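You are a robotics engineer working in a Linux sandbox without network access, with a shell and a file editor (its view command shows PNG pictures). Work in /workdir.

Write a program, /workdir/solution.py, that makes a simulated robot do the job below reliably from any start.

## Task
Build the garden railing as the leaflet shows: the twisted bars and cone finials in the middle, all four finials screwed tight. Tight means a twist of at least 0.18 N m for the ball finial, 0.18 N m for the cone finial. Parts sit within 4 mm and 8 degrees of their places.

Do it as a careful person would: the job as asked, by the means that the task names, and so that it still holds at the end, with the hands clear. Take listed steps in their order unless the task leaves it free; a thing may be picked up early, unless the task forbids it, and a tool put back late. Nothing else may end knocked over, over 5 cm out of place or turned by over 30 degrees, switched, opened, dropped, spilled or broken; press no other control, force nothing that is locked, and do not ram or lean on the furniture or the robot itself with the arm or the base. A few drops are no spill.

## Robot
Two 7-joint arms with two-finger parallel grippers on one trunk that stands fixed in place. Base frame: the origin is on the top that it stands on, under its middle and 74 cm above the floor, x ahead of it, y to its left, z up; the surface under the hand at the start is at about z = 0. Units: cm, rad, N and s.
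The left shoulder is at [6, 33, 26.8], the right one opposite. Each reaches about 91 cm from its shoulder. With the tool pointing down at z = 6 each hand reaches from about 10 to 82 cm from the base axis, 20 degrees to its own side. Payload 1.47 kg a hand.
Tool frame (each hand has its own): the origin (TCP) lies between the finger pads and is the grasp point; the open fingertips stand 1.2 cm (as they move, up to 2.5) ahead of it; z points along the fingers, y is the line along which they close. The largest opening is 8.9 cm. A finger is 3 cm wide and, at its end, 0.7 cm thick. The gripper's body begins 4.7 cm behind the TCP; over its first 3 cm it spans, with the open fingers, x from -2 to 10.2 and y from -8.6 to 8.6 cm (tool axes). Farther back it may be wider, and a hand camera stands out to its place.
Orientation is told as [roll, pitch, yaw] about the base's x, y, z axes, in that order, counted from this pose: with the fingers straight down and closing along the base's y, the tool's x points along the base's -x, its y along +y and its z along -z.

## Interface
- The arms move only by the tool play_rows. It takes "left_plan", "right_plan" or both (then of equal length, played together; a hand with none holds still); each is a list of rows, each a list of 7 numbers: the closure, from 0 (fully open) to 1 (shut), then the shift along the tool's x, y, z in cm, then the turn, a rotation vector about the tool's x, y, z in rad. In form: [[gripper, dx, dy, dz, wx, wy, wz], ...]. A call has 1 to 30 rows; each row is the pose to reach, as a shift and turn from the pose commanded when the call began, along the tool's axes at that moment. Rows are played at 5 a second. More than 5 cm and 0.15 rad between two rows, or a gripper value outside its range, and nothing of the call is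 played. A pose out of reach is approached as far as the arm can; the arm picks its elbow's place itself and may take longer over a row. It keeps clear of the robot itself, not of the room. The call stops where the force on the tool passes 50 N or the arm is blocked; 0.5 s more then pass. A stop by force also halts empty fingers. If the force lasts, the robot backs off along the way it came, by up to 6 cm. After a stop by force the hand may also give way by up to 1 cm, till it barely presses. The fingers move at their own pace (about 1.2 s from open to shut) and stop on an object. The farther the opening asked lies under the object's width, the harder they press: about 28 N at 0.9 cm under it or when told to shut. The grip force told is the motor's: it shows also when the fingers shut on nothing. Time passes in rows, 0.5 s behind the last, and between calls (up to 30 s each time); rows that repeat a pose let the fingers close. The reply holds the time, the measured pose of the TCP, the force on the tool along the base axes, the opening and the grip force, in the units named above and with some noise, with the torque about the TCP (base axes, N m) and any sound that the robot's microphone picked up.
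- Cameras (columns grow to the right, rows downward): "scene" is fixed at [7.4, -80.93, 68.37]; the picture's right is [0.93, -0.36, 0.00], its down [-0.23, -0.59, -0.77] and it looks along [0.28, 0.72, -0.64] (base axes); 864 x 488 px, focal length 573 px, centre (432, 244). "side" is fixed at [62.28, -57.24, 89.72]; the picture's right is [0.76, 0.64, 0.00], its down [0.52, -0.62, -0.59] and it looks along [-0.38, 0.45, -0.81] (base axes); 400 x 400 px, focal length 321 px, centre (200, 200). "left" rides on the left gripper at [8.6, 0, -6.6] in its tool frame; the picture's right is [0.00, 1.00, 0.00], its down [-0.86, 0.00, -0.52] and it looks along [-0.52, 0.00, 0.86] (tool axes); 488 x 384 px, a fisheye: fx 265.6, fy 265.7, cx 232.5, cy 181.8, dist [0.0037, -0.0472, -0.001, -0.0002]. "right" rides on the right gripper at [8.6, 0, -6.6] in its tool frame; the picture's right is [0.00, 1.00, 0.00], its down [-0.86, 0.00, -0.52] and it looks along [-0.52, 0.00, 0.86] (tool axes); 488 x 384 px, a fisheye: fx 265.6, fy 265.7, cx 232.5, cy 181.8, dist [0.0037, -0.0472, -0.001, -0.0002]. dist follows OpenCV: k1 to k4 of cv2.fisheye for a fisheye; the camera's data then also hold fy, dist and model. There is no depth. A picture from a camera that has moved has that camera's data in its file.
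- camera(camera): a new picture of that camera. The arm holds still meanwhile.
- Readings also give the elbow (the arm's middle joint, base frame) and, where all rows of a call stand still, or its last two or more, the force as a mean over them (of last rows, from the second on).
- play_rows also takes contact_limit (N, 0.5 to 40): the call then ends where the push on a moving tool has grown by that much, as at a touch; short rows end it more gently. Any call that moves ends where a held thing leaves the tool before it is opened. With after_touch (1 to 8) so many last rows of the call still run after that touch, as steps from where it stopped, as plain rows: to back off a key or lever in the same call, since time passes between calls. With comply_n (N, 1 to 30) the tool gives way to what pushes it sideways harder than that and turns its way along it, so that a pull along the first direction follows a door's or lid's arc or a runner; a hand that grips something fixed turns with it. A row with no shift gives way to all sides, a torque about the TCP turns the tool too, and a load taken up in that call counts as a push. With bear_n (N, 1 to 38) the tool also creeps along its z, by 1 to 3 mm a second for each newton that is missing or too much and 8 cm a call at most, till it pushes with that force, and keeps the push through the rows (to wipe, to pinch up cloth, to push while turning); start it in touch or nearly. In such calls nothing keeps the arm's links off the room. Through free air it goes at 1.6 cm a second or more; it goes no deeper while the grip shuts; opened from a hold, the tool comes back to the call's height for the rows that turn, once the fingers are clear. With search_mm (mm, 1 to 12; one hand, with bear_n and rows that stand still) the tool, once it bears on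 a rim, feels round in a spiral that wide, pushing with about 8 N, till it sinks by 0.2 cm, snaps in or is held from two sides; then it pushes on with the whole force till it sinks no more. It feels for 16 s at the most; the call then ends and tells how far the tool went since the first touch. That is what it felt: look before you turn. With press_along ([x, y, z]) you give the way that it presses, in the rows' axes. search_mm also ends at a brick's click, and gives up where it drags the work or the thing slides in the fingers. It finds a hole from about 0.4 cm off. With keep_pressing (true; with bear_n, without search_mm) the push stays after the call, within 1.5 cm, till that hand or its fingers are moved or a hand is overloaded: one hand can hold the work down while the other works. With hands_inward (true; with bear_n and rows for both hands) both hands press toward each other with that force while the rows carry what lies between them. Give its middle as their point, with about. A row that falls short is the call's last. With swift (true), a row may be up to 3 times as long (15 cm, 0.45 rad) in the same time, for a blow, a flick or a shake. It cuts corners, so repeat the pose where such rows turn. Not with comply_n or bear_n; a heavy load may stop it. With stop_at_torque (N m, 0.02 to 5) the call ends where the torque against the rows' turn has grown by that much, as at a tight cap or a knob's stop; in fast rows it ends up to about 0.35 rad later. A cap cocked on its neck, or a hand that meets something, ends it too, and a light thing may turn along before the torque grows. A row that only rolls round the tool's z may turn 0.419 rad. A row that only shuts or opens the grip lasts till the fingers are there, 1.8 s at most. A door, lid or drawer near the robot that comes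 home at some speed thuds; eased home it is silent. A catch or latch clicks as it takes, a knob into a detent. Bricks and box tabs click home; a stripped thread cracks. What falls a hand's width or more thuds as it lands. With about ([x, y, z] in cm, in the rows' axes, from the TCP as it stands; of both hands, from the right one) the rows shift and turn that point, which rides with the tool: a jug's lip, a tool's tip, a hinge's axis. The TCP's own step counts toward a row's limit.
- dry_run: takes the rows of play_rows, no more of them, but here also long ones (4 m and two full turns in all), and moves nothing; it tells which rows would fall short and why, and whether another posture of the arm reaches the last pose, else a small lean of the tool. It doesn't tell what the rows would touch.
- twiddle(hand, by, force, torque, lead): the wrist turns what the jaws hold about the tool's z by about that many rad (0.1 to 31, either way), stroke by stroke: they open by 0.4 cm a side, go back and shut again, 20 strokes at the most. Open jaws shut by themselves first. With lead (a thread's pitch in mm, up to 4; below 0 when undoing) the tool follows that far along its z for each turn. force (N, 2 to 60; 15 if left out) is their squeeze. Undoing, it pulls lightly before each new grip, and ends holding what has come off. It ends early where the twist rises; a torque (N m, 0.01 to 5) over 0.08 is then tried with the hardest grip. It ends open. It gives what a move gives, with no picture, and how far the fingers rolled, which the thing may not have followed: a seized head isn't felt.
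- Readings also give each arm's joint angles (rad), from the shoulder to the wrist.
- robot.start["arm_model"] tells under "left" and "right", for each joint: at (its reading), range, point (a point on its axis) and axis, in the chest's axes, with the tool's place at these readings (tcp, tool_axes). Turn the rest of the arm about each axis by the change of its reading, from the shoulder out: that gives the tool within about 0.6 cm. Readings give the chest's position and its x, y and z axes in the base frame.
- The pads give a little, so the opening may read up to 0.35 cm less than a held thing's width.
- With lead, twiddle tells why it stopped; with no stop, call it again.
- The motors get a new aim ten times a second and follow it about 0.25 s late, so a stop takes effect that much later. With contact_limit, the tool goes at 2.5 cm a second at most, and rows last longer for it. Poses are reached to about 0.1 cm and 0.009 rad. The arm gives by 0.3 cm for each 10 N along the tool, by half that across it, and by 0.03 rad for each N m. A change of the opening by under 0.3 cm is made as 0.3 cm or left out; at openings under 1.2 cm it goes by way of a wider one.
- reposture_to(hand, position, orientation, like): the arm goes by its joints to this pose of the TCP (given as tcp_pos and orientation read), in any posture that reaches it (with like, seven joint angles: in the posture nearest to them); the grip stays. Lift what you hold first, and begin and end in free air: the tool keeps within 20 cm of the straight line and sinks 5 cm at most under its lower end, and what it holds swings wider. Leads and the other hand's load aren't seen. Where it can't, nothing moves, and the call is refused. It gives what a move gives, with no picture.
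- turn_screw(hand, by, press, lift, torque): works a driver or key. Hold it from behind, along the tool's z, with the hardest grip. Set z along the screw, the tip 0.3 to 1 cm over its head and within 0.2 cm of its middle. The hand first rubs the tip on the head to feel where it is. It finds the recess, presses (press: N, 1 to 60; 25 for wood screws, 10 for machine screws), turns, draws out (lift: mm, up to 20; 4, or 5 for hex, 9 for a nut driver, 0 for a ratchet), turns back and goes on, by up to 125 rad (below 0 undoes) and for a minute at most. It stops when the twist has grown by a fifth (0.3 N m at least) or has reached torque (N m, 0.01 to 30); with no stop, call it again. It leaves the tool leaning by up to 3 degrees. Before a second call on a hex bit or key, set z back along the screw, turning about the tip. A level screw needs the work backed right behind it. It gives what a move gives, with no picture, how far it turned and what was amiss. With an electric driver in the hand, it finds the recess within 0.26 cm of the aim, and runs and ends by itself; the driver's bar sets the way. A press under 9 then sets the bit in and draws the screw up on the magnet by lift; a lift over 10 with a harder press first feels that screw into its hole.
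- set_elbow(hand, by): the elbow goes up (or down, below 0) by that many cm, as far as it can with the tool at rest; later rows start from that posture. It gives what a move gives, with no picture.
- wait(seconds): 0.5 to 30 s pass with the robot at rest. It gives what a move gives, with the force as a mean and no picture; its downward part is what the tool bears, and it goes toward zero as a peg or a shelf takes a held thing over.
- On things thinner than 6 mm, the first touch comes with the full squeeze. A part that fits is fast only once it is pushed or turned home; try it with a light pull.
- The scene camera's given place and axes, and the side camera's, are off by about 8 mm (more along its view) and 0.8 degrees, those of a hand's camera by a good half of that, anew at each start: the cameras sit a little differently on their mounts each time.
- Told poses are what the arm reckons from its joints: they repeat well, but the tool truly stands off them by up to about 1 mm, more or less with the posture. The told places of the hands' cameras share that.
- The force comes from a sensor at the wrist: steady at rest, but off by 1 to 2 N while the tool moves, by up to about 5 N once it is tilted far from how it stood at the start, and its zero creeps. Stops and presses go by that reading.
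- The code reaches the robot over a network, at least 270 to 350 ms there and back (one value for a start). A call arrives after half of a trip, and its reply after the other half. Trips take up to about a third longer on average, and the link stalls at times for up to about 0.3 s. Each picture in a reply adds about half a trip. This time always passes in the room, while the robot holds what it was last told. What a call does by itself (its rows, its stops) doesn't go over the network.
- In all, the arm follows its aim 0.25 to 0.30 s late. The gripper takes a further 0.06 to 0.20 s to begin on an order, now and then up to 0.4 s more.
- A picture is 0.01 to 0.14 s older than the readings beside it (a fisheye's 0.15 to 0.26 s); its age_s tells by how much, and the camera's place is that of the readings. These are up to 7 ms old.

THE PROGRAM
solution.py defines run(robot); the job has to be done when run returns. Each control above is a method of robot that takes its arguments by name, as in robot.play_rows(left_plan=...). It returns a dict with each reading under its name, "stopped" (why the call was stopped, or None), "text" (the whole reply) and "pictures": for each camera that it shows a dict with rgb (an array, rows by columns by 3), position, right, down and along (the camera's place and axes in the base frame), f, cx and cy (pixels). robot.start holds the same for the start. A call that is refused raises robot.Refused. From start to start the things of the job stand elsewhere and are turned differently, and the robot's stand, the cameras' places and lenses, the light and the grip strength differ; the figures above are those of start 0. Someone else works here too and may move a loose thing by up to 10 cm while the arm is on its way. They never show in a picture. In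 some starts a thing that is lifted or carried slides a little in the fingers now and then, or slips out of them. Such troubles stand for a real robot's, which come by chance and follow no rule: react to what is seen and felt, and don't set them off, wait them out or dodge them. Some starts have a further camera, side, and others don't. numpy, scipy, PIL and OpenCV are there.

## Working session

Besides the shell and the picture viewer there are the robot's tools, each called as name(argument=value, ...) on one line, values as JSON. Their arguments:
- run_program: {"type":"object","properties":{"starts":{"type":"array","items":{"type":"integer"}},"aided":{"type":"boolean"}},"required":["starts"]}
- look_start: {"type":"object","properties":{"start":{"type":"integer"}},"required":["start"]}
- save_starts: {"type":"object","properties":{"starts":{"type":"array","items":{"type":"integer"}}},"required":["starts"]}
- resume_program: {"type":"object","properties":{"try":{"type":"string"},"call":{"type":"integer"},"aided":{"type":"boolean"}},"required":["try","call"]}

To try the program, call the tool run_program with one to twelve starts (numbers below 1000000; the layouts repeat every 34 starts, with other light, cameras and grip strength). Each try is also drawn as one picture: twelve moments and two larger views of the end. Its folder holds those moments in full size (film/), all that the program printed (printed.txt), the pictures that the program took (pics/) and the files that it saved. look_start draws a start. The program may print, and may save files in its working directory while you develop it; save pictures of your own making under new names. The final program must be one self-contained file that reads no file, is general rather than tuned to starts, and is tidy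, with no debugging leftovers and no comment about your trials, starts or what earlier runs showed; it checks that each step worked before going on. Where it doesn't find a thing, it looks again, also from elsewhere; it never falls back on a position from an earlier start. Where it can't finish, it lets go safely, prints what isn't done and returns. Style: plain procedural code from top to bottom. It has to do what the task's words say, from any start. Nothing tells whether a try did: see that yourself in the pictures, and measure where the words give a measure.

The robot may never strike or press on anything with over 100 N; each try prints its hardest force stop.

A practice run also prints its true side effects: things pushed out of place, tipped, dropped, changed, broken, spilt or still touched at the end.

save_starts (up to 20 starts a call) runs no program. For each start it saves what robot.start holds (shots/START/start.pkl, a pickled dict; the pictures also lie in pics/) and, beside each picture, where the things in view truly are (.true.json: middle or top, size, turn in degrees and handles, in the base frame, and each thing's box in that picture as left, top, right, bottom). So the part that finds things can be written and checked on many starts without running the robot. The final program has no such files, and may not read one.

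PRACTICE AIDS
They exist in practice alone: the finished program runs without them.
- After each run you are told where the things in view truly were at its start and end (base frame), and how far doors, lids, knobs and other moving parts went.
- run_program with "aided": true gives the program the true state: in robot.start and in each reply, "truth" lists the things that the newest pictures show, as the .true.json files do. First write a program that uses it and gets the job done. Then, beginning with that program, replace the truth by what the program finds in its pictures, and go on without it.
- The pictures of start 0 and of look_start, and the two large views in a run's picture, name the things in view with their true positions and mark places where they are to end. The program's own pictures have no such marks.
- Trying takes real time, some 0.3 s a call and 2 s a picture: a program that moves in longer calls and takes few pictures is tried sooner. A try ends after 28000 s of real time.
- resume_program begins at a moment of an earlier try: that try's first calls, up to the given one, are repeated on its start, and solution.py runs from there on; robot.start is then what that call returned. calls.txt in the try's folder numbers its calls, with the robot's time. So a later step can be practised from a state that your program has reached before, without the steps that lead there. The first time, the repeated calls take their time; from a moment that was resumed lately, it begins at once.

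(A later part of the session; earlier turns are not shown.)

```bash
cd /workdir; sed -n 400,800p dev/p5_steps.py; cat dev/hooks.py
```

```text
        return
    hand = hold["hand"]
    try:
        check_hold()
        carry(hold, [{"path": [raised(hold["source"], 5.5 + SLIP), hold["source"]], "cost": 0}])
        if "stowed" in hold["thing"]:
            enter(hold, hold["stood"], BLOCK_TOP)
            lower(hold, BLOCK_FLOOR - 0.4, 0.2, 5)
        else:
            land(hold, hold["source"])
    except Astray:
        if gap_now(hand) > EMPTY:
            slide(hand, raised(S["aim"][hand], -held_height(hold)), step=0.3, contact_limit=4)
    if S["hold"]:
        release(hold)
        withdraw(hand, 4)


# ---------------------------------------------------------------- putting a part in its place

def held_pose(hold):
    return tool_now(hold["hand"]) @ hold["held"]


def held_height(hold):
    return held_pose(hold)[2, 3]


def lower(hold, height, step=0.08, limit=2.5):
    """Lowers the held part till its foot is at this height. Returns whether it touched something before."""
    hand = hold["hand"]
    touched = slide(hand, raised(S["aim"][hand], height - held_height(hold)), step=step, contact_limit=limit)
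    check_hold()
    return bool(touched)


def lift(hold, height):
    slide(hold["hand"], raised(S["aim"][hold["hand"]], height - held_height(hold)), step=1.0)
    check_hold()


def shift_to(hold, spot, height, step=0.1):
    """Shifts the held part till its foot is over the spot at this height. Returns whether it touched something before."""
    miss = np.r_[spot, height] - held_pose(hold)[:3, 3]
    touched = slide(hold["hand"], shifted(S["aim"][hold["hand"]], miss), step=step, contact_limit=3)
    check_hold()
    return bool(touched)


def measure_held(hold, views):
    """Fits the part's pose in the fingers anew: how it has swung, and how it has slid unless that has been felt."""
    kind = hold["kind"]
    views = [without(view, drawn(besides())) for view in views]
    about, back = hold["held"] @ pose((0, 0, hold["height"])), pose((0, 0, -hold["height"]))

    def best(starts, depth, pitch):
        fits = []
        for slid, swung in starts:
            start = nudged(about, (0, 0, -slid, 0, swung, 0))
            x, quality = fit(lambda x: [(view, view["tool"] @ nudged(start, x) @ back) for view in views],
                             SHAPES["bar end" if kind in BARS else kind],
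                             (*[0.1 if kind in BARS else 0.3] * 2, depth, 0.01, pitch, 0.01 if kind in RAILS else 1e-4))
            debug("held", kind, slid, swung, x, round(quality, 2))
            fits.append((quality - 0.01 * slid - 0.3 * abs(swung), x + (0, 0, -slid, 0, swung, 0), nudged(start, x) @ back))
        return max(fits, key=lambda entry: entry[0])

    if kind not in BARS:
        quality, x, held = best([(0, swung) for swung in (0, 0.15, -0.15)[:1 + 2 * (kind in RAILS)]], 0.3, 0.05)
        if abs(x[2]) < 0.4 or hold.get("gauged"):
            quality, x, held = best([(0, x[4] * (kind in RAILS))], 1e-4, 0.05 if kind in RAILS or abs(x[4]) > 0.07 else 0.003)
    elif gap_now(hold["hand"]) < 1.0 and not hold.get("gauged"):
        quality, x, held = best([(slid, 0) for slid in (0, 1.5, 3, 4.5)], 1.0, 0.003)
    else:
        quality, x, held = best([(0, swung) for swung in (0, 0.05, -0.05, 0.12, -0.12, 0.2, -0.2)], 1e-4, 0.05)
    if quality > 0.25:
        hold["held"] = held


def measure_seat(hold, views, x):
    """Fits the railing anew, and returns the frame of the foot as it is best taken for this seat."""
    kind = hold["kind"]
    views = [without(view, [(SHAPES[kind], view["tool"] @ hold["held"])]) for view in views]
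    if not find_railing(views):
        raise Astray("the railing is not where it was")
    if kind in BARS:
        return fit_pose([without(view, drawn(besides(S["foot"]))) for view in views], SHAPES["foot"], foot(),
                        (0.2, 0.2, 0, 0, 0, 0.02), (3, 2, 2))[0]
    if kind in FINIALS:
        top = joined([(SHAPES[thing["kind"]], thing["seat"]) for thing in built() if thing["kind"] not in BARS])
        found, quality = fit_pose(views, top, foot(), (0.15, 0.15, 0, 0, 0, 0.01), (3, 2, 2))
        debug("top", (inverse(foot()) @ found)[:2, 3], round(quality, 2))
        return found
    shifts = []
    for place in (-4, 4) if kind in RAILS else (x,):
        pin = foot() @ pose((place, 0, SOCKET_FLOOR))
        found, quality = fit_pose(views, SHAPES["pin"], pin, (0.15, 0.15, 0, 0, 0, 0), (4, 3, 2, 2))
        debug("pin", (inverse(pin) @ found)[:2, 3], round(quality, 2))
        shifts += [found[:3, 3] - pin[:3, 3]] * (quality > 0.4)
    return shifted(foot(), np.mean(shifts, 0)) if shifts else foot()


def sight(hold, x, spin):
    """Looks at the held part and its seat from two sides. Returns the seat."""
    hand, kind, views = hold["hand"], hold["kind"], []
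    for spot in sightings(foot() @ flat_pose(x, 0, hover_z(kind), spin) @ inverse(hold["held"]), kind):
        if slide(hand, spot, contact_limit=6):
            lift(hold, held_height(hold) + 2)
        pause()
        views.append(look(hand))
    check_hold()
    measure_held(hold, views)
    return measure_seat(hold, views, x) @ flat_pose(x, 0, SEAT_Z[kind], spin)


def come_over(hold, seat, entry):
    """Brings the held part's foot down to just over the rim of a seat. Returns whether it touched something before."""
    hand = hold["hand"]
    slide(hand, raised(seat, max(held_height(hold), entry + 1.3) - seat[2, 3]) @ inverse(hold["held"]))
    for height, step in ((entry + 0.9, 0.2), (entry + 0.3, 0.1)):
        if shift_to(hold, seat[:2, 3], height, step):
            return True
    debug("over", (inverse(seat) @ held_pose(hold))[:2, 3])
    return False


def gauge(hold, seat):
    """Touches the rim of the seat with the part, a little off its middle, to learn how low the part is in the fingers."""
    hand, entry = hold["hand"], entry_z(hold["kind"])
    across = S["aim"][hand][:3, 1]
    aside = across * np.copysign(0.9 if hold["kind"] in BARS else 0.6, across @ (foot() - seat)[:3, 3])
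    if come_over(hold, shifted(seat, aside), entry):
        lift(hold, held_height(hold) + 0.5)
    if lower(hold, min(held_height(hold) - 1.0, entry - 0.6), 0.06, 2):
        slid = held_height(hold) - entry
        debug("gauge", round(slid, 2), reading(hand, "contact_force"))
        hold.update(held=shifted(hold["held"], -slid * tool_now(hand)[2, :3]), gauged=True)
    lift(hold, hover_z(hold["kind"]))


def press(hold, rolls=(0, 0, 0), **how):
    """Bears down on the held part while it is turned about its axis by these angles."""
    hand, part = hold["hand"], S["aim"][hold["hand"]] @ hold["held"]
    play(hand, [part @ flat_pose(0, 0, 0, roll) @ inverse(hold["held"]) for roll in rolls],
         bear_n=5, press_along=[float(v) for v in -S["aim"][hand][2, :3]], **how)
    say(f"press {held_height(hold):.2f}", hand)
    check_hold()


def hop_in(hold, seat, entry):
    """Sets a bar's end lightly on one spot after another, the likeliest first, till it goes into the hole."""
    spots = np.stack(np.meshgrid(*[np.linspace(-0.4, 0.4, 33)] * 2), -1)
    chance = sum(weight * np.exp(-0.5 * (spots ** 2).sum(2) / spread ** 2) for weight, spread in ((1, 0.07), (0.06, 0.16)))
    for _ in range(8):
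        if entry - 0.45 < held_height(hold) < entry - 0.1:
            lower(hold, entry - 0.8, limit=5)
        if held_height(hold) < entry - 0.45:
            return
        chance[abs(spots - (inverse(seat) @ held_pose(hold))[:2, 3]).max(2) < 0.06] *= 0.1
        aim = spots[np.unravel_index(cv2.blur(chance, (5, 5)).argmax(), chance.shape)]
        chance[abs(spots - aim).max(2) < 0.06] *= 0.6
        lift(hold, entry + 0.8)
        shift_to(hold, apply(seat, (*aim, 0))[:2], entry + 0.3)
        lower(hold, entry - 0.8)
        debug("hop", aim, (inverse(seat) @ held_pose(hold))[:2, 3], round(held_height(hold) - entry, 2))


def enter(hold, seat, entry):
    """Lowers the held part over the rim of its seat, feeling for the way in if need be. Returns whether it went in."""
    kind = hold["kind"]
    inside = entry - (0.11 if kind in FINIALS else 0.45)
    early = come_over(hold, seat, entry)
    tr(kind, seat[:3, 3])
    if not early:
        lower(hold, entry - 0.8, 0.06 if kind in FINIALS else 0.08)
    say(f"in {held_height(hold) - entry:.2f}", hold["hand"])
    if early or held_height(hold) > entry + 0.3:
        hold["gauged"] = False
        return False
    if kind in BARS:
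        hop_in(hold, seat, entry)
    elif held_height(hold) > inside:
        press(hold, search_mm=3)
    return held_height(hold) < inside


def push_home(hold):
    """Lowers a part that has entered its seat as far as it goes. Returns whether that is all the way."""
    kind = hold["kind"]
    wiggle = np.array([1, 0, -1, 0, 1, 0, -1, 0]) * (0.01 if kind in RAILS else 0.1)
    for help_it in ({"search_mm": 2}, {"rolls": wiggle}, None):
        lower(hold, SEAT_Z[kind] - 0.4, 0.2, 5)
        say(f"down {held_height(hold) - SEAT_Z[kind]:.2f}", hold["hand"])
        if held_height(hold) < SEAT_Z[kind] + 0.35:
            return True
        if help_it:
            press(hold, **help_it)
    return False


def screw(hand, kind, axis):
    """Turns a finial that sits on its pin until it twice resists the full twist. Returns whether it did."""
    yaw, height, stops = heading(-tool_now(hand)[:2, 0]), TURNING_TIPS[kind] + tip_ahead(GRIPS[kind][1]), 0
    label("screw")
    for _ in range(16):
        reply = keep(S["robot"].twiddle(hand=hand, by=6.2, force=15, torque=TWIST, lead=0.1))
        S["aim"][hand], S["closure"][hand], S["hold"] = tool_now(hand), 1 - gap_now(hand) / OPEN, None
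        say("twiddle", hand)
        if reply["stopped"] and "torque asked" not in reply["stopped"]:
            return False
        stops = stops + 1 if reply["stopped"] else 0
        if stops == 2:
            return True
        slide(hand, tool_pose((*axis, height + 0.3), yaw), step=0.2, contact_limit=6)
        slide(hand, raised(S["aim"][hand], height + 0.08 * stops - tool_now(hand)[2, 3]), step=0.1, contact_limit=6)
    return False


def leave_seat(hand, width):
    set_gap(hand, width + 1.6)
    S["hold"] = None
    slide(hand, raised(S["aim"][hand], max(PIN_TOP + 9.5 - S["aim"][hand][2, 3], 0)))


def screw_again(thing, x):
    """Comes down on a finial that was left on its pin, and screws it on. Returns whether it got tight."""
    kind, width = thing["kind"], GRIPS[thing["kind"]][1]
    held = pose((0, 0, TURNING_TIPS[kind] + tip_ahead(width) + 0.3 - THREAD_START), DOWNWARD)
    options = [dict(option, path=[raised(option["path"][-1], 7), *option["path"][3:]]) for option in seatings(kind, held, x)]
    for hand in (S["busy"], other(S["busy"])):
        employ(hand)
        set_gap(hand, width + 1.6)
        option = go(choose(hand, options, width + 1.6, skip=[thing]))
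        if option:
            tight = not slide(hand, option["path"][-1], step=0.3, contact_limit=5) and screw(hand, kind, option["path"][-1][:2, 3])
            leave_seat(hand, width)
            return tight
    return False


def inspect(kind, x):
    """Looks at a seat from the side. Returns the pose of the part that is there, or None."""
    model, best = SHAPES[kind], (None, 0.36)
    if kind in BARS:
        model = dict(model, points=np.maximum(model["points"], (-1, -1, 9)))
    label("check " + kind)
    yaws = sorted(heading(foot()[:3, 1]) + np.array([0, 0.5, -0.5, np.pi, np.pi + 0.5, np.pi - 0.5]),
                  key=lambda yaw: abs(wrap(yaw - heading(-S["aim"][S["busy"]][:2, 0]))))
    for first in (0, 3):
        for view in view_at(apply(foot(), (x, 0, 18)), (22, 27, 33), np.roll(yaws, first), (-0.3, 0)):
            best = max([best, *seat_fits(view, kind, model, x)], key=lambda entry: entry[1])
        tr(kind, apply(foot(), (x, 0, SEAT_Z[kind])))
        if best[0] is not None:
            break
    return best[0]


def seat_fits(view, kind, model, x):
    """Poses and merits of a part that is in its seat, or stuck above it."""
    fit_railing([without(view, [(SHAPES[kind], foot() @ pose((x, 0, SEAT_Z[kind])))])], foot())
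    fits = []
    for rise in (0, 0.7, 1.4, 2.1, 2.8, 3.5):
        frame, quality = fit_pose([view], model, foot() @ pose((x, 0, SEAT_Z[kind] + rise)),
                                  (0.05, 0.05, 0.3, 0, 0.02 * (kind in RAILS), 0), (4, 3, 2, 2))
        fits.append((frame, quality - 0.1 * (rise > 0)))
    debug("check", kind, [(round(frame[2, 3] - SEAT_Z[kind], 2), round(quality, 2)) for frame, quality in fits])
    return fits


def bring_in(hold, x, option):
    """Measures the held part and its seat, and enters the one in the other."""
    kind = hold["kind"]
    for attempt in range(5):
        before = foot()
        seat = sight(hold, x, option["spin"])
        if apart(before, foot())[0] > 1.5:
            option = carry(hold, seatings(kind, hold["held"], x))
            continue
        if not hold.get("gauged") and (attempt or kind in BARS + FINIALS):
            gauge(hold, seat)
            seat = sight(hold, x, option["spin"])
        seat = seat @ flat_pose(0, 0, 0, (0, 0, 0.1, -0.1, 0)[attempt] * (kind in BARS))
        if enter(hold, seat, entry_z(kind)):
            return
        lift(hold, hover_z(kind))
    blame(option)
    raise Astray(f"the {NAMES[kind]} does not go in")


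def put(hold, x):
    """Carries the held part to its seat, fixes it there and lets go. Returns whether it felt right."""
    hand, kind = hold["hand"], hold["kind"]
    label("put " + kind)
    option = carry(hold, seatings(kind, hold["held"], x))
    try:
        bring_in(hold, x, option)
        fixed = screw(hand, kind, held_pose(hold)[:2, 3]) if kind in FINIALS else push_home(hold)
    except Astray:
        if gap_now(hand) > EMPTY:
            raise
        fixed = False
    leave_seat(hand, hold["width"])
    hold["thing"]["pose"] = foot() @ pose((x, 0, SEAT_Z[kind]))
    return fixed


def confirm(thing, x, fixed):
    """Checks a part that was put in its seat, and counts it as built if it is right. Returns whether it is."""
    kind, found = thing["kind"], inspect(thing["kind"], x)
    for _ in range(2 * (kind in FINIALS)):
        if found is not None and not fixed:
            fixed, found = screw_again(thing, x), inspect(kind, x)
    if found is None:
        print(f"The {NAMES[kind]} does not show in its seat; looking for it on the table.")
        forget(thing)
        survey(kind)
        forget(*[each for each in loose(kind) if fixed and apart(each["pose"], thing["pose"])[0] < 1.5])
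        if not (fixed and missing(kind)):
            return False
        found = thing["pose"]
        S["things"].append(thing)
    thing["pose"] = found
    thing.pop("stowed", None)
    if abs(found[2, 3] - SEAT_Z[kind]) < (0.6 if fixed else 0.3) and (fixed or kind not in FINIALS):
        thing["seat"] = flat_pose(x, 0, SEAT_Z[kind], 0)
        move_foot(foot())
    elif kind in FINIALS:
        raise Stuck(f"the {NAMES[kind]} does not get tight")
    return "seat" in thing


# ---------------------------------------------------------------- the job

def build_in(kind, x):
    """Does one step of the leaflet, looking the table over again whenever something has gone astray."""
    stale = False
    for _ in range(20):
        thing = None
        try:
            if stale or not loose(kind):
                survey(kind)
                stale = False
            if not loose(kind):
                raise Stuck(f"no loose {NAMES[kind]} is found")
            thing, plan = plan_step(kind, x)
            if plan is None:
                debug("PLAN drag", kind, thing["pose"][:3, 3], round(lean(thing["pose"]), 2))
                drag(thing)
                continue
            debug("PLAN", kind, x, plan["hand"], round(plan["score"], 1), round(plan["cost"], 1), "stop" * ("places" in plan), "rough" * ("rough" in plan), thing["pose"][:3, 3], round(lean(thing["pose"]), 2))
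            hold = take(thing, plan)
            if hold and "places" in hold:
                set_down(hold)
            elif hold and confirm(thing, x, put(hold, x)):
                return
        except Astray as trouble:
            print(f"{trouble}; looking again")
            debug("ASTRAY", trouble)
            dev_count()
            give_back()
            forget(thing)
            stale = True
    raise Stuck(f"the {NAMES[kind]} cannot be fitted")


def get_bearings():
    for _ in range(3):
        try:
            return first_survey()
        except Astray as trouble:
            print(f"{trouble}; looking again")
    raise Stuck("the foot rail is not found")


def run(robot):
    robot = Spy(robot)
    S.clear()
    S.update(robot=robot, reply=robot.start, arm={}, things=[], room=[], failed=[], doubts=[], hold=None, busy="left", dice=np.random.default_rng(0),
             mount={hand: np.zeros(6) for hand in HANDS}, parked=dict.fromkeys(HANDS, False), closure=dict.fromkeys(HANDS, 0.0))
    S["aim"] = {hand: tool_now(hand) for hand in HANDS}
    load_arms(robot.start)
    todo = list(STEPS)
    try:
        get_bearings()
        while todo:
            build_in(*todo[0])
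            del todo[0]
        print("The railing is built and all four finials are tight.")
    except Stuck as trouble:
        give_back()
        print(f"Stopped: {trouble}. Not done: {', '.join(NAMES[kind] for kind, _ in todo)}.")
    finally:
        dev_save()
    for hand in (S["busy"], other(S["busy"])):
        park(hand)


# DEV-BEGIN
import pickle, time
DEV = {"log": [], "pics": [], "t0": time.time(), "label": ""}
np.set_printoptions(precision=3, suppress=True, linewidth=200)
def debug(*a):
    with open("log.txt", "a") as f: print(f"[{S['reply']['clock']:.0f} p{len(DEV['pics'])}]", *a, file=f)
class Spy:
    def __init__(s, r): s.r = r; s.Refused = r.Refused; s.start = r.start
    def __getattr__(s, n):
        def f(**k):
            try: rep = getattr(s.r, n)(**k)
            except s.Refused as e:
                DEV["log"].append({"call": n, "args": k, "refused": str(e)}); raise
            DEV["log"].append({a: b for a, b in rep.items() if a != "pictures"} | {"call": n, "args": k})
            if "truth" in rep: DEV["truth"] = rep["truth"]
            if n == "camera" and len(DEV["pics"]) % 20 == 19: dev_save(False)
            return rep
        return f
_look = look
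def look(hand):
    v = _look(hand)
    DEV["pics"].append({k: x for k, x in v.items() if k not in ("image", "free", "rgb", "tints")} | {"joints": {h: joints_now(h) for h in HANDS}, "mount": S["mount"][hand].copy(), "label": DEV["label"], "call": len(DEV["log"]), "truth": DEV.get("truth")})
    return v
def debug_move(hand, r, short):
    if short or (r["stopped"] and "force on the tool changed" not in r["stopped"]) or "sound" in r["text"] or "heard" in r["text"]: say("MOVE", hand)
def say(tag,h):
    r=S['reply']; debug(tag,r[h+'_tcp_pos'],r[h+'_orientation'],'F',r[h+'_contact_force'],'gap',r[h+'_finger_gap'],*[l[:150] for l in r['text'].split('\n') if not l.startswith(('clock','left_','right_','chest')) and 'force on the tool changed' not in l and 'allow a turn' not in l])
def tr(name, near):
    T=[t for t in DEV.get('truth') or [] if name in t['name']]
    if T:
        t=min(T,key=lambda t:norm(np.array(t['centre'])-near)); debug('   TRUE',t['name'],t['centre'],t['foot_top_z'],t['yaw'],t['tilt'])
def dev_count():
    DEV["n"] = DEV.get("n", 0) + 1
    if DEV["n"] > 14: raise Stuck("dev limit")
def label(t): DEV["label"] = t
def dev_save(end=True):
    pickle.dump({"log": DEV["log"], "pics": DEV["pics"], "start": {k: v for k, v in S["robot"].start.items() if k != "pictures"}, "S": {k: v for k, v in S.items() if k not in ("robot", "views")}}, open("data.pkl", "wb"))
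    if end: print("real time", round(time.time() - DEV["t0"]), "cpu", round(time.process_time()), "MB", __import__("resource").getrusage(0).ru_maxrss // 1024)
# DEV-END
```

```bash
cd /workdir; cat dev/p3_vision.py
```

```text
# ---------------------------------------------------------------- pictures and outline fits

def make_view(picture, hand=None):
    left, _, right = np.linalg.svd(np.array([picture["right"], picture["down"], picture["along"]], float).T)
    view = {key: np.asarray(picture[key]).tolist() for key in ("f", "fy", "cx", "cy", "dist") if key in picture}
    view.update(hand=hand, told=pose(picture["position"], left @ right))
    view["eye"] = view["told"]
    view["image"] = cv2.GaussianBlur(np.float32(picture["rgb"]), (0, 0), 0.6)
    view["free"] = np.ones(view["image"].shape[:2], np.uint8)
    if hand:
        view.update(tool=tool_now(hand), gap=gap_now(hand), joints={each: joints_now(each) for each in HANDS})
        remount(view)
    return view


def remount(view):
    """Applies the hand's camera correction and masks the gripper and the dark corners of the lens."""
    view["eye"] = nudged(view["told"], S["mount"][view["hand"]])
    rows, columns = np.indices(view["free"].shape)
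    lit = np.hypot(columns - view["cx"], rows - view["cy"]) < 0.96 * view["f"]
    gripper = [(shape([*finger_solids(view["gap"]), PALM]), view["tool"])]
    view["free"] = np.uint8(lit & ~covered(view, gripper, 5 if S["mount"][view["hand"]].any() else 31))


def look(hand):
    return make_view(S["robot"].camera(camera=hand)["pictures"][hand], hand)


def project(view, points):
    local = (points - view["eye"][:3, 3]) @ view["eye"][:3, :3]
    if "dist" in view:
        radius = np.maximum(np.hypot(local[..., 0], local[..., 1]), 1e-9)
        angle = np.arctan2(radius, local[..., 2])
        square, k = np.minimum(angle, 1.2) ** 2, view["dist"]
        scale = angle * (1 + square * (k[0] + square * (k[1] + square * (k[2] + square * k[3])))) / radius
    else:
        scale = 1 / np.maximum(local[..., 2], 1e-3)
    return np.stack([view["f"] * local[..., 0] * scale + view["cx"],
                     view.get("fy", view["f"]) * local[..., 1] * scale + view["cy"]], -1)


def rays(view, pixels):
    plane = (np.asarray(pixels, float) - (view["cx"], view["cy"])) / (view["f"], view.get("fy", view["f"]))
    radius = np.maximum(np.linalg.norm(plane, axis=-1), 1e-9)
    angle = np.arctan(radius)
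    if "dist" in view:
        k = view["dist"]
        for _ in range(8):
            square = np.minimum(angle, 1.2) ** 2
            angle = radius / (1 + square * (k[0] + square * (k[1] + square * (k[2] + square * k[3]))))
    local = np.concatenate([plane * (np.sin(angle) / radius)[..., None], np.cos(angle)[..., None]], -1)
    return local @ view["eye"][:3, :3].T


def sample(image, pixels):
    pixels = np.float32(np.clip(pixels, -1e4, 1e4))
    return cv2.remap(image, pixels[..., 0], pixels[..., 1], cv2.INTER_LINEAR, borderMode=cv2.BORDER_CONSTANT)


def hull(view, points, index):
    """The corners of a convex solid that make its outline, in order."""
    out = points[index] - view["eye"][:3, 3]
    ahead = out.mean(0) / norm(out.mean(0))
    if (out @ ahead).min() < 0.2 or ahead @ view["eye"][:3, 2] < 0.05:
        return None
    right = np.cross(view["eye"][:3, 1], ahead)
    flat = np.stack([out @ right, out @ np.cross(ahead, right)], 1) / (out @ ahead)[:, None]
    return index[cv2.convexHull(np.float32(flat * 1000), returnPoints=False).ravel()]


def silhouette(view, points, model, zoom=1, hulls=None):
    mask = np.zeros(np.array(view["free"].shape) * zoom, np.uint8)
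    shares = np.linspace(0, 1, 7)[None, :-1, None]
    for corners in hulls or [hull(view, points, index) for index in model["solids"]]:
        if corners is not None:
            line = points[corners][:, None] * (1 - shares) + points[np.roll(corners, -1)][:, None] * shares
            polygon = np.clip((project(view, line.reshape(-1, 3)) + 0.5) * zoom - 0.5, -1e4, 1e4)
            cv2.fillPoly(mask, [np.int32(np.round(polygon * 16))], 1, cv2.LINE_8, 4)
    return mask


def covered(view, parts, margin=5):
    """The picture's pixels on or next to the given (shape, pose) pairs."""
    mask = np.zeros_like(view["free"])
    for model, frame in parts:
        mask |= silhouette(view, apply(frame, model["points"]), model)
    return cv2.dilate(mask, np.ones((margin, margin), np.uint8)) > 0


def without(view, parts):
    return dict(view, free=np.uint8((view["free"] > 0) & ~covered(view, parts)))


def stations(view, points, loop, step):
    """Evenly spaced places round a loop of corners: (corner, next corner, share, pixel, outward normal)."""
    after = np.roll(loop, -1)
    lengths = np.clip(np.linalg.norm(project(view, points[loop]) - project(view, points[after]), axis=1), 1e-6, 600)
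    ends = np.r_[0, np.cumsum(lengths)]
    marks = np.arange(step / 2, ends[-1], step)
    k = np.searchsorted(ends, marks) - 1
    first, second, share = loop[k], after[k], ((marks - ends[k]) / lengths[k])[:, None]
    places = points[first] + (points[second] - points[first]) * share
    pixels = project(view, places)
    tangent = project(view, places + (points[second] - points[first]) * 1e-3) - pixels
    return first, second, share, pixels, tangent[:, ::-1] * (1, -1) / np.maximum(np.hypot(*tangent.T), 1e-12)[:, None]


def within(polygon, pixels, margin):
    return np.array([cv2.pointPolygonTest(polygon, tuple(map(float, pixel)), True) > margin for pixel in pixels], bool)


def outline(view, points, model, step=2.5):
    """Stations on the visible outline and hole rims, each with the colour that rises outward across its edge."""
    hulls = [hull(view, points, index) for index in model["solids"]]
    pieces = [stations(view, points, corners, step) for corners in hulls if corners is not None]
    if not sum(len(piece[0]) for piece in pieces):
        return None
    marks = [np.concatenate(column) for column in zip(*pieces)]
    outside = marks[3][:, None] + marks[4][:, None] * np.array([[1.2], [3.0]])
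    seen = sample(silhouette(view, points, model, 2, hulls), outside * 2 + 0.5).max(1) == 0
    pieces = [(*marks, model["colours"][marks[0]] * seen[:, None])]
    for rim, lower in model["holes"]:
        mouth = np.float32(project(view, points[rim]))
        if cv2.contourArea(mouth, True) > -8:
            continue
        marks, sign = stations(view, points, rim[::-1], step * 0.6), 1
        if lower is not None:
            sign = np.where(within(np.float32(project(view, points[lower])), marks[3], 0), -1, 1)[:, None]
            below = stations(view, points, lower[::-1], step * 0.6)
            pieces.append((*below, -model["colours"][below[0]] * within(mouth, below[3], 1)[:, None]))
        pieces.append((*marks, model["colours"][marks[0]] * sign))
    marks = [np.concatenate(column) for column in zip(*pieces)]
    seen = marks[5].any(1) & (sample(view["free"], marks[3][:, None] + marks[4][:, None] * np.array([[-2.0], [3.0]])).min(1) > 0)
    return [column[seen] for column in marks] if seen.any() else None


def edge_offsets(view, pixels, normal, colours, reach):
    """How far along each normal the picture's edge lies, and how clear it is (0 to 1)."""
    offsets = np.arange(-reach - 2, reach + 2.01, 0.5)
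    profile = sample(view["image"], pixels[:, None] + normal[:, None] * offsets[:, None])
    warmth = (profile[..., 0] - profile[..., 2]) / (profile[..., 0] + profile[..., 2] + 12)
    warmer = np.clip((warmth[:, 6:] - warmth[:, :-6]) / 0.08, 0, 1)
    rise, offsets = profile[:, 4:-2] - profile[:, 2:-4], offsets[3:-3]
    slope = np.einsum("nkc,nc->nk", rise, colours[:, :3]) + np.linalg.norm(rise, axis=2) * (colours[:, 3:4] + colours[:, 4:] * warmer)
    peaks = (slope[:, 1:-1] >= slope[:, 2:]) & (slope[:, 1:-1] >= slope[:, :-2])
    score = slope[:, 1:-1] * np.exp(-0.5 * (offsets[1:-1] / reach) ** 2) * peaks
    k, rows = score.argmax(1) + 1, np.arange(len(score))
    before, peak, after = slope[rows, k - 1], slope[rows, k], slope[rows, k + 1]
    fine = np.clip(0.5 * (before - after) / np.minimum(before - 2 * peak + after, -1e-6), -1, 1)
    return offsets[k] + 0.5 * fine, np.clip(peak / 10, 0, 1) * (score.max(1) > 2.5)


def fit(arrange, model, spread, reaches=(8, 5, 3, 2, 2)):
    """Finds the numbers x for which arrange(x), a list of (view, pose of the model), matches the pictures' edges.

    spread says how far each number may be from zero. Returns x and the share of the outline that lies on edges.
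    """
    spread = np.array(spread, float)
    x, quality = np.zeros(len(spread)), 0.0
    for reach in reaches:
        found = []
        for k, (view, frame) in enumerate(arrange(x)):
            marks = outline(view, apply(frame, model["points"]), model)
            if marks:
                first, second, share, pixels, normal, colours = marks
                offset, weight = edge_offsets(view, pixels, normal, colours, reach)
                own = model["points"][first] * (1 - share) + model["points"][second] * share
                found.append((k, own, normal, (pixels * normal).sum(1) + offset, weight))
        if sum(len(entry[1]) for entry in found) < 8:
            return x, 0.0

        def misses(numbers):
            scene = arrange(numbers)
            return np.concatenate([(project(scene[k][0], apply(scene[k][1], own)) * normal).sum(1) - edge
                                   for k, own, normal, edge, _ in found])

        clear, miss = np.concatenate([entry[4] for entry in found]), misses(x)
        jacobian = np.stack([(misses(x + unit * 1e-4) - miss) / 1e-4 for unit in np.eye(len(x))], 1)
        step = np.zeros(len(x))
        for width in (reach, reach / 2, reach / 3, reach / 4, reach / 4):
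            weight = clear / (1 + ((miss + jacobian @ step) / width) ** 2) ** 2
            step = -np.linalg.solve(jacobian.T @ (jacobian * weight[:, None]) + np.diag(spread ** -2),
                                    jacobian.T @ (weight * miss) + x / spread ** 2)
        x += step
        quality = float(np.mean((abs(miss + jacobian @ step) < 0.9) & (clear > 0)))
    return x, quality


def fit_pose(views, model, guess, spread, reaches=(8, 5, 3, 2, 2), about=None):
    """Fits a thing that stands still; spread is along and round the axes of the pose about (its own, if left out)."""
    about = guess if about is None else about
    own = inverse(about) @ guess
    x, quality = fit(lambda x: [(view, nudged(about, x) @ own) for view in views], model, np.maximum(spread, 1e-5), reaches)
    return nudged(about, x) @ own, quality


def facing(point, distance, yaw, pitch=0.0, roll=0.0, right=0.0, down=-0.1):
    """The tool pose from which the camera sees the point at this distance and at this place in its picture."""
    tool = tool_pose((0, 0, 0), yaw, pitch, roll)
    eye = tool @ LENS
    direction = eye[:3, :3] @ (np.tan(right), np.tan(down), 1)
    return shifted(tool, point - direction / norm(direction) * distance - eye[:3, 3])
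```

```bash
cd /workdir; sed -n 1,380p dev/p4_find.py
```

```text
# ---------------------------------------------------------------- the things on the table

def foot():
    return S["foot"]["pose"]


def of_kind(*kinds):
    return [thing for thing in S["things"] if thing["kind"] in kinds]


def built():
    return [thing for thing in S["things"] if "seat" in thing]


def loose(*kinds):
    return [thing for thing in of_kind(*kinds) if "seat" not in thing]


def besides(*things):
    """All things that have a place, but for these."""
    return [thing for thing in S["things"] if thing["pose"] is not None and not any(thing is left_out for left_out in things)]


def forget(*things):
    S["things"] = besides(*things)


def missing(kind):
    return COUNTS[kind] - len(of_kind(kind))


def lying(frame):
    return lean(frame) > 0.9


def middle_of(kind, frame):
    return apply(frame, (0, 0, MIDDLES[kind]))


def drawn(things):
    return [(SHAPES[thing["kind"]], thing["pose"]) for thing in things if thing["kind"] not in ("block", "rest")]


def railing_shape():
    return joined([(SHAPES["foot"], np.eye(4))] + [(SHAPES[thing["kind"]], thing["seat"]) for thing in built()])


def move_foot(frame):
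    S["foot"]["pose"] = frame
    for thing in built():
        thing["pose"] = frame @ thing["seat"]


# ---------------------------------------------------------------- finding things in the pictures

CELL, CORNER = 0.5, np.array([-15.0, -90.0])
CELLS = CORNER + CELL * np.stack(np.indices((230, 330)), -1)
TINTS = ("iron", "copper", "brass", "wood", "paper", "light")
TINT_OF = {"knuckle": "copper", **dict.fromkeys(FINIALS, "brass"), **dict.fromkeys(BARS + RAILS, "iron")}
LEVELS = np.arange(0.6, 16)  # heights at which long parts are looked for
REST_TOP = 1.2
PERCHES = (2.3, 3.9, 5.5, 17.0, 20.8)  # heights of a round part that rests on another thing
TEMPLATES = {  # (tint, height, patch, weight) in the thing's own frame
    "foot": [("iron", 2.6, rectangle(15.5, 1.2), 0.5),
             *[("iron", 1.3, rectangle(1.1, 1.4, x, y), 0.125) for x in (-14, 14) for y in (-3.9, 3.9)],
             *[("iron", 1.3, rectangle(10.5, 0.7, 0, y), -0.4) for y in (-4, 4)],
             *[("iron", 1.3, rectangle(0.6, 4, x), -0.1) for x in (-17.8, 17.8)]],
    "block": [*[("light", 4, rectangle(10, 0.7, 0, y), 0.7) for y in (-2.7, 2.7)],
              *[("light", 4, rectangle(0.5, 3.2, x), 0.3) for x in (-9.6, 9.6)],
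              *[("light", 4, rectangle(10, 0.5, 0, y), -0.7) for y in (-4.7, 4.7)],
              *[("light", 4, rectangle(0.5, 3.2, x), -0.3) for x in (-11.5, 11.5)],
              ("wood", 4, rectangle(12, 5), 0.5), *[("iron", 9, rectangle(0.5, 0.5, x), 0.15) for x in BLOCK_X]],
    "leaflet": [("paper", 1.3, rectangle(20, 0.4, 0, -8.1), 0.4), ("wood", 0, rectangle(20, 0.6, 0, -10.9), 0.3),
                *[("paper", z, rectangle(0.5, 1.2, x, 0.7 * z - 9.5), 0.1) for z in (4, 9, 20) for x in (-20.2, 20.2)],
                *[("paper", z, rectangle(0.5, 1.2, x, 0.7 * z - 9.5), -0.1) for z in (4, 9, 20) for x in (-22.2, 22.2)]],
}
POSTURES = {"knuckle": (0, 1.22, 1.57), "ball": (0, 1.52), "cone": (0, 1.5, 1.76)}  # how far a round part leans at rest


def tints(view):
    """How much (0 to 255) each pixel looks like each material, judged against the wood of the table."""
    if "tints" not in view:
        logs = np.log(view["image"] + 6)
        tone = np.stack([logs[..., 1], logs[..., 0] - logs[..., 1], logs[..., 1] - logs[..., 2]], -1)
        seen = tone[::4, ::4][view["free"][::4, ::4] > 0]
        warmth = seen[:, 1] / 2 + seen[:, 2]
        wood = np.percentile(warmth, 80)
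        for _ in range(3):
            near = abs(warmth - wood) < 0.12
            wood = np.median(warmth[near])
        light, red, yellow = np.moveaxis(tone - np.median(seen[near], 0), -1, 0)
        grey, dark = np.clip(-(red / 2 + yellow + 0.08) / 0.17, 0, 1), np.clip(-(light + 0.45) / 0.4, 0, 1)
        copper, brass = np.clip((red - yellow / 4 - 0.07) / 0.12, 0, 1), np.clip((yellow - 1.3 * red - 0.12) / 0.15, 0, 1)
        paper, coloured = grey * np.clip((light + 0.15) / 0.3, 0, 1), np.maximum(copper, brass)
        iron = np.maximum(grey * np.clip((0.35 - light) / 0.3, 0, 1), dark) * (1 - coloured)
        shares = (iron, copper, brass, (1 - grey) * (1 - coloured), paper, np.clip(light / 1.2 + 0.5, 0, 1))
        view["tints"] = {tint: np.uint8(255 * share) for tint, share in zip(TINTS, shares)}
    return view["tints"]


def unblocked(view):
    """The view without the robot's own body and, once it is known, the leaflet."""
    balls = [(0, 0, 4, 5), (-3, 0, 10, 6), *[(-6, 0, z, 5) for z in range(16, 70, 7)]]
    for hand in HANDS:
        points, axes, tools = chain(hand, view["joints"][hand][None])
        centres, radii = link_spheres(points, axes)
        balls += [(*shoulder(hand)[:2], z, 5.8) for z in range(3, 34, 4)] + list(np.column_stack([centres[0], radii]))
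        if hand != view["hand"]:
            balls += [(*apply(tools[0], (2, 0, z)), 8.5) for z in (-2, -10, -20)]
    balls = np.array(balls)
    out = balls[:, :3] - view["eye"][:3, 3]
    limits = np.sqrt(np.maximum((out ** 2).sum(1) - balls[:, 3] ** 2, 0))
    sight = rays(view, np.stack(np.indices(view["free"].shape)[::-1], -1)[2::4, 2::4])
    hidden = cv2.resize(np.uint8((sight @ out.T > limits).any(-1)), view["free"].shape[::-1], interpolation=cv2.INTER_NEAREST)
    tints(view)
    return without(dict(view, free=view["free"] & (1 - hidden)), drawn(of_kind("leaflet")))


def over_table(view):
    """The view without what lies beyond the table's edges."""
    sight = rays(view, np.stack(np.indices(view["free"].shape)[::-1], -1)[2::4, 2::4])
    spots = view["eye"][:3, 3] + sight * view["eye"][2, 3] / np.maximum(-sight[..., 2:], 0.01)
    inside = cv2.resize(np.uint8(on_table(spots, 1)), view["free"].shape[::-1], interpolation=cv2.INTER_NEAREST)
    return dict(view, free=view["free"] & inside)


def charter(views):
    """Returns chart(tint, height): the tint on a level plane, as the mean of the views, in cells."""
    charts = {}

    def chart(tint, height):
        if (tint, height) not in charts:
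            points = np.float32(np.dstack([CELLS, np.full(CELLS.shape[:2], height)]))
            shown = "wood" if tint == "seen" else tint
            seen = total = 0
            for view in views:
                eye = np.float32(view["eye"])
                pixels, out = project(dict(view, eye=eye), points), points - eye[:3, 3]
                weight = sample(view["free"], pixels) * (1600 / np.einsum("...k,...k", out, out))
                seen, total = seen + weight, total + weight * sample(view["tints"][shown], pixels)
            total = 1.2 * (total / 255 - seen / 2) if tint == "light" else total / 255
            charts["seen", height], charts[shown, height] = seen, total / (seen + 0.1)
        return charts[tint, height]

    return chart


def patch_mask(polygon, frame, size, corner):
    corners = (apply(frame, level(polygon, 0))[:, 1::-1] - corner[::-1]) / CELL
    fine = cv2.fillPoly(np.zeros(np.array(size) * 3, np.float32), [np.int32(np.round((corners * 3 + 1) * 16))], 1, cv2.LINE_8, 4)
    return cv2.resize(fine, size[::-1], interpolation=cv2.INTER_AREA)


def match(chart, template, turns=np.pi, count=60):
    """The level pose on the table at which a template fits the charts best, and its score."""
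    reach = int(max(np.hypot(*np.array(patch).T).max() for _, _, patch, _ in template) / CELL) + 2
    best = (None, -np.inf)
    for yaw in np.arange(count) * turns / count:
        kernels = {}
        for tint, height, patch, weight in template:
            mask = patch_mask(patch, flat_pose(0, 0, 0, yaw), (2 * reach + 1,) * 2, np.full(2, -reach * CELL))
            kernels[tint, height] = kernels.get((tint, height), 0) + mask * weight / mask.sum()
        score = sum(cv2.filter2D(chart(*key), -1, kernel, borderType=cv2.BORDER_CONSTANT) for key, kernel in kernels.items())
        cell = np.unravel_index(np.argmax(np.where(on_table(CELLS), score, -9)), score.shape)
        if score[cell] > best[1]:
            best = (flat_pose(*CELLS[cell], 0, yaw), float(score[cell]))
    return best


def on_table(points, margin=0):
    far, right, left = S["edges"]
    return (points[..., 0] > -10) & (points[..., 0] < far - margin) & (points[..., 1] > right + margin) & (points[..., 1] < left - margin)


def table_edges(chart):
    """Where the table ends ahead of the robot, to its right and to its left."""
    seen = np.minimum(chart("seen", 0), 0.3)
    wood, edges = chart("wood", 0) * seen, []
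    for axis, band, start, step in ((0, slice(90, 270), 120, 1), (1, slice(40, 160), 110, -1), (1, slice(40, 160), 250, 1)):
        share = np.moveaxis(wood, axis, 0)[:, band].sum(1) / (np.moveaxis(seen, axis, 0)[:, band].sum(1) + 1e-6)
        bare = np.flatnonzero(share[start::step] < 0.4)
        edges.append(CORNER[axis] + CELL * (start + step * (bare[0] if len(bare) else len(share[start::step]))))
    return edges


def nearest_views(views, point, count):
    """The views that show the point best."""
    def badness(view):
        around = point + np.array([(0, 0, 0), (2, 0, 0), (-2, 0, 0), (0, 2, 0), (0, -2, 0)])
        hidden = 1 - sample(view["free"], project(view, around)[None]).mean()
        return norm(view["eye"][:3, 3] - point) * (1 + 4 * hidden)
    return sorted(views, key=badness)[:count]


def views_for(kind, point, views, known):
    """The views that show a part at the point best, without the known things that may hide it or be taken for it."""
    clear = []
    for view in nearest_views(views, point, 6):
        sight = np.linspace(point, view["eye"][:3, 3], 50)[3:]
        masked = [thing for thing in known if kind not in PROFILES or TINT_OF.get(thing["kind"]) == TINT_OF[kind]
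                  or box_distance(boxes_of(thing), sight).min() < 1.2]
        clear.append(without(view, drawn(masked)))
    return nearest_views(clear, point, 4)


def overlap(views, kind, frame):
    """How well a part's silhouettes agree with the pixels of its colour there (intersection over union)."""
    both = either = 1e-6
    for view in views:
        mask = silhouette(view, apply(frame, SHAPES[kind]["points"]), SHAPES[kind])
        x, y, width, height = cv2.boundingRect(mask)
        rim = int(0.8 * view["f"] / norm(view["eye"][:3, 3] - middle_of(kind, frame))) + 1
        window = np.s_[max(y - rim, 0):y + height + rim, max(x - rim, 0):x + width + rim]
        mask, tint = mask[window], tints(view)[TINT_OF[kind]][window] / 255
        free = view["free"][window] * cv2.dilate(mask, np.ones((2 * rim + 1,) * 2, np.uint8))
        both, either = both + (np.minimum(mask, tint) * free).sum(), either + (np.maximum(mask, tint) * free).sum()
    return both / either


def lowest(kind, frame):
    return apply(frame, SHAPES[kind]["points"])[:, 2].min()


def grounded(kind, frame):
    return raised(frame, -lowest(kind, frame))


def roll_of(frame):
    return np.arctan2(frame[2, 1], frame[2, 2])


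def on_face(frame):
    """Whether a rail in this pose lies level on one of its faces, or all but."""
    return abs(frame[2, 0]) < 0.025 and abs(wrap(roll_of(frame), np.pi / 2)) < 0.3


def refit(kind, frame, views, reaches=(8, 5, 3, 2, 2), anyhow=False):
    """Fits a resting thing anew, as it rests or else anyhow. Returns its pose and the quality."""
    model, about = SHAPES[kind], flat_pose(*middle_of(kind, frame), heading(frame[:3, 0]))
    if kind in RAILS and on_face(frame) and not anyhow:
        roll = roll_of(frame) - wrap(roll_of(frame), np.pi / 2)
        frame = about @ pose(axes=turn((roll, 0, 0))) @ pose((0, 0, -MIDDLES[kind]))
        spread = (0.7, 0.7, 0.2, 0, 0, 0.1)
    elif kind in RAILS:
        spread = (0.7, 0.7, 0.7, 0.3, 0.05, 0.1) if anyhow else (0.7, 0.7, 0.2, 0.1, 0.02, 0.1)
    elif kind in BARS and lean(frame) < 0.3:
        spread = (0.7, 0.7, 0.7 * anyhow, 0.03, 0.03, 0.3 if anyhow else 0.01)
        about = pose(apply(frame, (0, 0, 2)))
        model = dict(model, points=np.maximum(model["points"], (-1, -1, BLOCK_TOP - BLOCK_FLOOR)))
    else:
        about = flat_pose(*middle_of(kind, frame), heading(frame[:3, 2]))
        spread = (0.7, 0.7, 0.5 * anyhow, 0, 0.15 * anyhow, 0.2 * (kind not in PROFILES or lean(frame) > 0.1))
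    return fit_pose(views, model, frame, spread, reaches, about)


def bores_shown(views, frame):
    """How dark a knuckle's bore shows in each view that should see it."""
    darkness = []
    for view, (height, side) in product(views, ((KNUCKLE_HIGH, 1), (0, -1))):
        points = apply(frame, level([(0, 0), *circle(0.68, 8)], height))
        sight = view["eye"][:3, 3] - points[0]
        if side * frame[:3, 2] @ sight > 0.3 * norm(sight):
            red = sample(view["image"], project(view, points)[None])[0, :, 0] + 5
            darkness.append(np.clip(1 - red[0] / np.median(red[1:]), -0.2, 0.5))
    return darkness


def likeness(views, kind, frame):
    return overlap(views, kind, frame) + (0.4 * sum(bores_shown(views, frame)) / len(views) if kind == "knuckle" else 0)


def judged(kind, frame, views, reaches=(5, 3, 2, 2), anyhow=False):
    """Fits a part anew. Returns (score, kind, pose); a part that does not rest flat on the table scores a little less."""
    frame, quality = refit(kind, frame, views, reaches, anyhow)
    if kind in RAILS and anyhow and on_face(frame):
        return judged(kind, frame, views, reaches[-3:])
    share, sunk = 0.7 if kind in PROFILES else 0.4, max(-lowest(kind, frame), 0)
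    doubt = anyhow * (0.09 if kind == "straight" else 0.03) + 0.15 * max(sunk - 0.15, 0)
    return share * likeness(views, kind, frame) + (1 - share) * quality - doubt, kind, raised(frame, sunk)


def best_of(entries, kind=None):
    return max((entry for entry in entries if kind in (None, entry[1])), key=lambda entry: entry[0])


def perched(points):
    """Whether a round part with its middle at these points could rest on or against another thing."""
    return box_distance(fixtures(loose(*PROFILES)), points) < 1.9


def identify_round(kinds, spot, views):
    """How each of the round parts might lie or stand at the spot. Returns (score, kind, pose) entries."""
    found, anyhow = [], bool(perched(spot[None])[0])
    for kind in kinds:
        for tilt in POSTURES[kind] + (0.6, 2.3)[:anyhow * (1 + (kind in FINIALS))]:
            frames = [flat_pose(*spot, yaw) @ pose(axes=turn((0, tilt, 0))) @ pose((0, 0, -MIDDLES[kind]))
                      for yaw in spins(16 if tilt else 1)]
            frames = [raised(grounded(kind, frame), max(spot[2] - 1.45, 0)) for frame in frames]
            frames.sort(key=lambda frame: -likeness(views, kind, frame))
            for frame in frames[:1] + [frame for frame in frames if frame[:2, 2] @ frames[0][:2, 2] < -0.15][:1]:
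                if spot[2] < 2 and tilt in POSTURES[kind]:
                    found.append(judged(kind, frame, views))
                if anyhow:
                    found.append(judged(kind, frame, views, anyhow=True))
    debug("identify", spot, [(kind[0] + str(round(lean(frame), 1)), round(float(score), 2)) for score, kind, frame in sorted(found, key=lambda e: -e[0])[:4]])
    return found


def long_fits(kinds, middle, along, views):
    """Fits of the bars or rails in all ways in which they might lie or stand along a line."""
    along = along * np.copysign(1, along[2])
    flat, reaches = flat_pose(*middle, heading(along)), (6, 4, 3, 2)
    sloped = flat @ pose(axes=turn((0, -np.arcsin(along[2]), 0)))
    if kinds[0] in RAILS:
        poses = [(kind, pose(axes=turn((roll, 0, 0))) @ pose((0, 0, -0.4)), abs(roll) != 0.7)
                 for kind in kinds for roll in (0, 0.7, -0.7, 1.57, -1.57, 3.14)[:4 if kind == "straight" else 6]]
    else:
        poses = [(kinds[-1], pose(axes=turn((0, end * np.pi / 2, 0))) @ flat_pose(0, 0, -reach, spin), True)
                 for end in (1, -1)[:1 + (along[2] < 0.8)] for reach in (6, 8) for spin in (0, 0.8)[:1 + (along[2] > 0.8)]]
    found = [judged(kind, sloped @ own, views, reaches, True) for kind, own, _ in poses]
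    if along[2] < 0.15 and middle[2] < 3.5:
        found += [judged(kind, raised(grounded(kind, flat @ own), height), views, reaches)
                  for kind, own, stable in poses if stable for height in (0, REST_TOP)[:1 + (own[2, 2] > 0.9)]]
    return found


def line_of(kind, frame):
    """The middle and the direction of a rail, or of a bar's dark body."""
    return (middle_of(kind, frame), frame[:3, 0]) if kind in RAILS else (apply(frame, UP * BAR_BODY / 2), frame[:3, 2])


def identify_long(kinds, line, views, found=()):
    """How each of the bars or rails might lie or stand near the line. Returns entries as above, with those given."""
    found, rails = list(found), kinds[0] in RAILS
    for _ in range(1 if found else 2):
        found += long_fits(kinds, *line, views)
        for kind in kinds:
            frame = best_of(found, kind if rails else None)[2]
            along = line_of(kind, frame)[1]
            settled = on_face(frame) if rails else abs(along[2]) < 0.02
            shift = max(np.arange(-5, 5.1, 0.5), key=lambda shift: overlap(views, kind, shifted(frame, along * shift)))
            found += [judged(kind, shifted(frame, along * by), views, anyhow=not settled) for by in {0, shift}]
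        line = line_of(*best_of(found)[1:])
    debug("identify", *line, [(kind[:2] + str(round(lean(frame), 1)), round(float(score), 2)) for score, kind, frame in sorted(found, key=lambda e: -e[0])[:6]])
    return found


def blobs(chart, tint):
    """Places in space where the charts show a round part of this tint, the clearest first."""
    found = []
    for height in (1.3, *PERCHES):
        allowed = on_table(CELLS, 1) & (height < 2 or perched(np.dstack([CELLS, np.full(CELLS.shape[:2], height)])))
        values = cv2.GaussianBlur(chart(tint, height) * np.minimum(chart("seen", height) + 0.3, 1), (0, 0), 1.2) * allowed
        while values.max() > 0.2 and len(found) < 60:
            spot, strength = CELLS[np.unravel_index(values.argmax(), values.shape)], values.max()
            for _ in range(3):
                weight = np.maximum(values - 0.4 * strength, 0) * (np.linalg.norm(CELLS - spot, axis=2) < 2.6)
                spot = (CELLS * weight[..., None]).sum((0, 1)) / weight.sum()
            found.append((strength - 0.04 * (height > 2), np.r_[spot, height]))
            values[np.linalg.norm(CELLS - spot, axis=2) < 3.0] = 0
    return [spot for _, spot in sorted(found, key=lambda entry: -entry[0])]


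def clearest_line(chart, length, flank):
    """The (middle, direction) of the line in space that shows iron best, with none beside it; None if there is none."""
    seen = np.stack([chart("seen", height) for height in LEVELS], -1)
    volume = (np.stack([chart("iron", height) for height in LEVELS], -1) * seen + 0.2) / (seen + 0.7)
    corner, cell = np.r_[CORNER, LEVELS[0]], np.array([CELL, CELL, 1])
    seeds = corner + cell * np.argwhere((volume > 0.5) & (volume - cv2.blur(volume, (11, 11)) > 0.2))
    if len(seeds) < 5:
        return None
    ends = seeds[S["dice"].integers(len(seeds), size=(200000, 2))]
    ends = ends[abs(np.linalg.norm(ends[:, 0] - ends[:, 1], axis=1) - 0.6 * length) < 0.4 * length][:4000]
    best = None
    for blur in (2, 2, 1, 1, 0.5, 0.5, 0.3, 0.2) if len(ends) else ():
        middles, ways = ends.mean(1), ends[:, 1] - ends[:, 0]
        ways /= np.linalg.norm(ways, axis=1)[:, None]
        points = middles[:, None] + ways[:, None] * np.linspace(-length / 2, length / 2, 16)[:, None]
```

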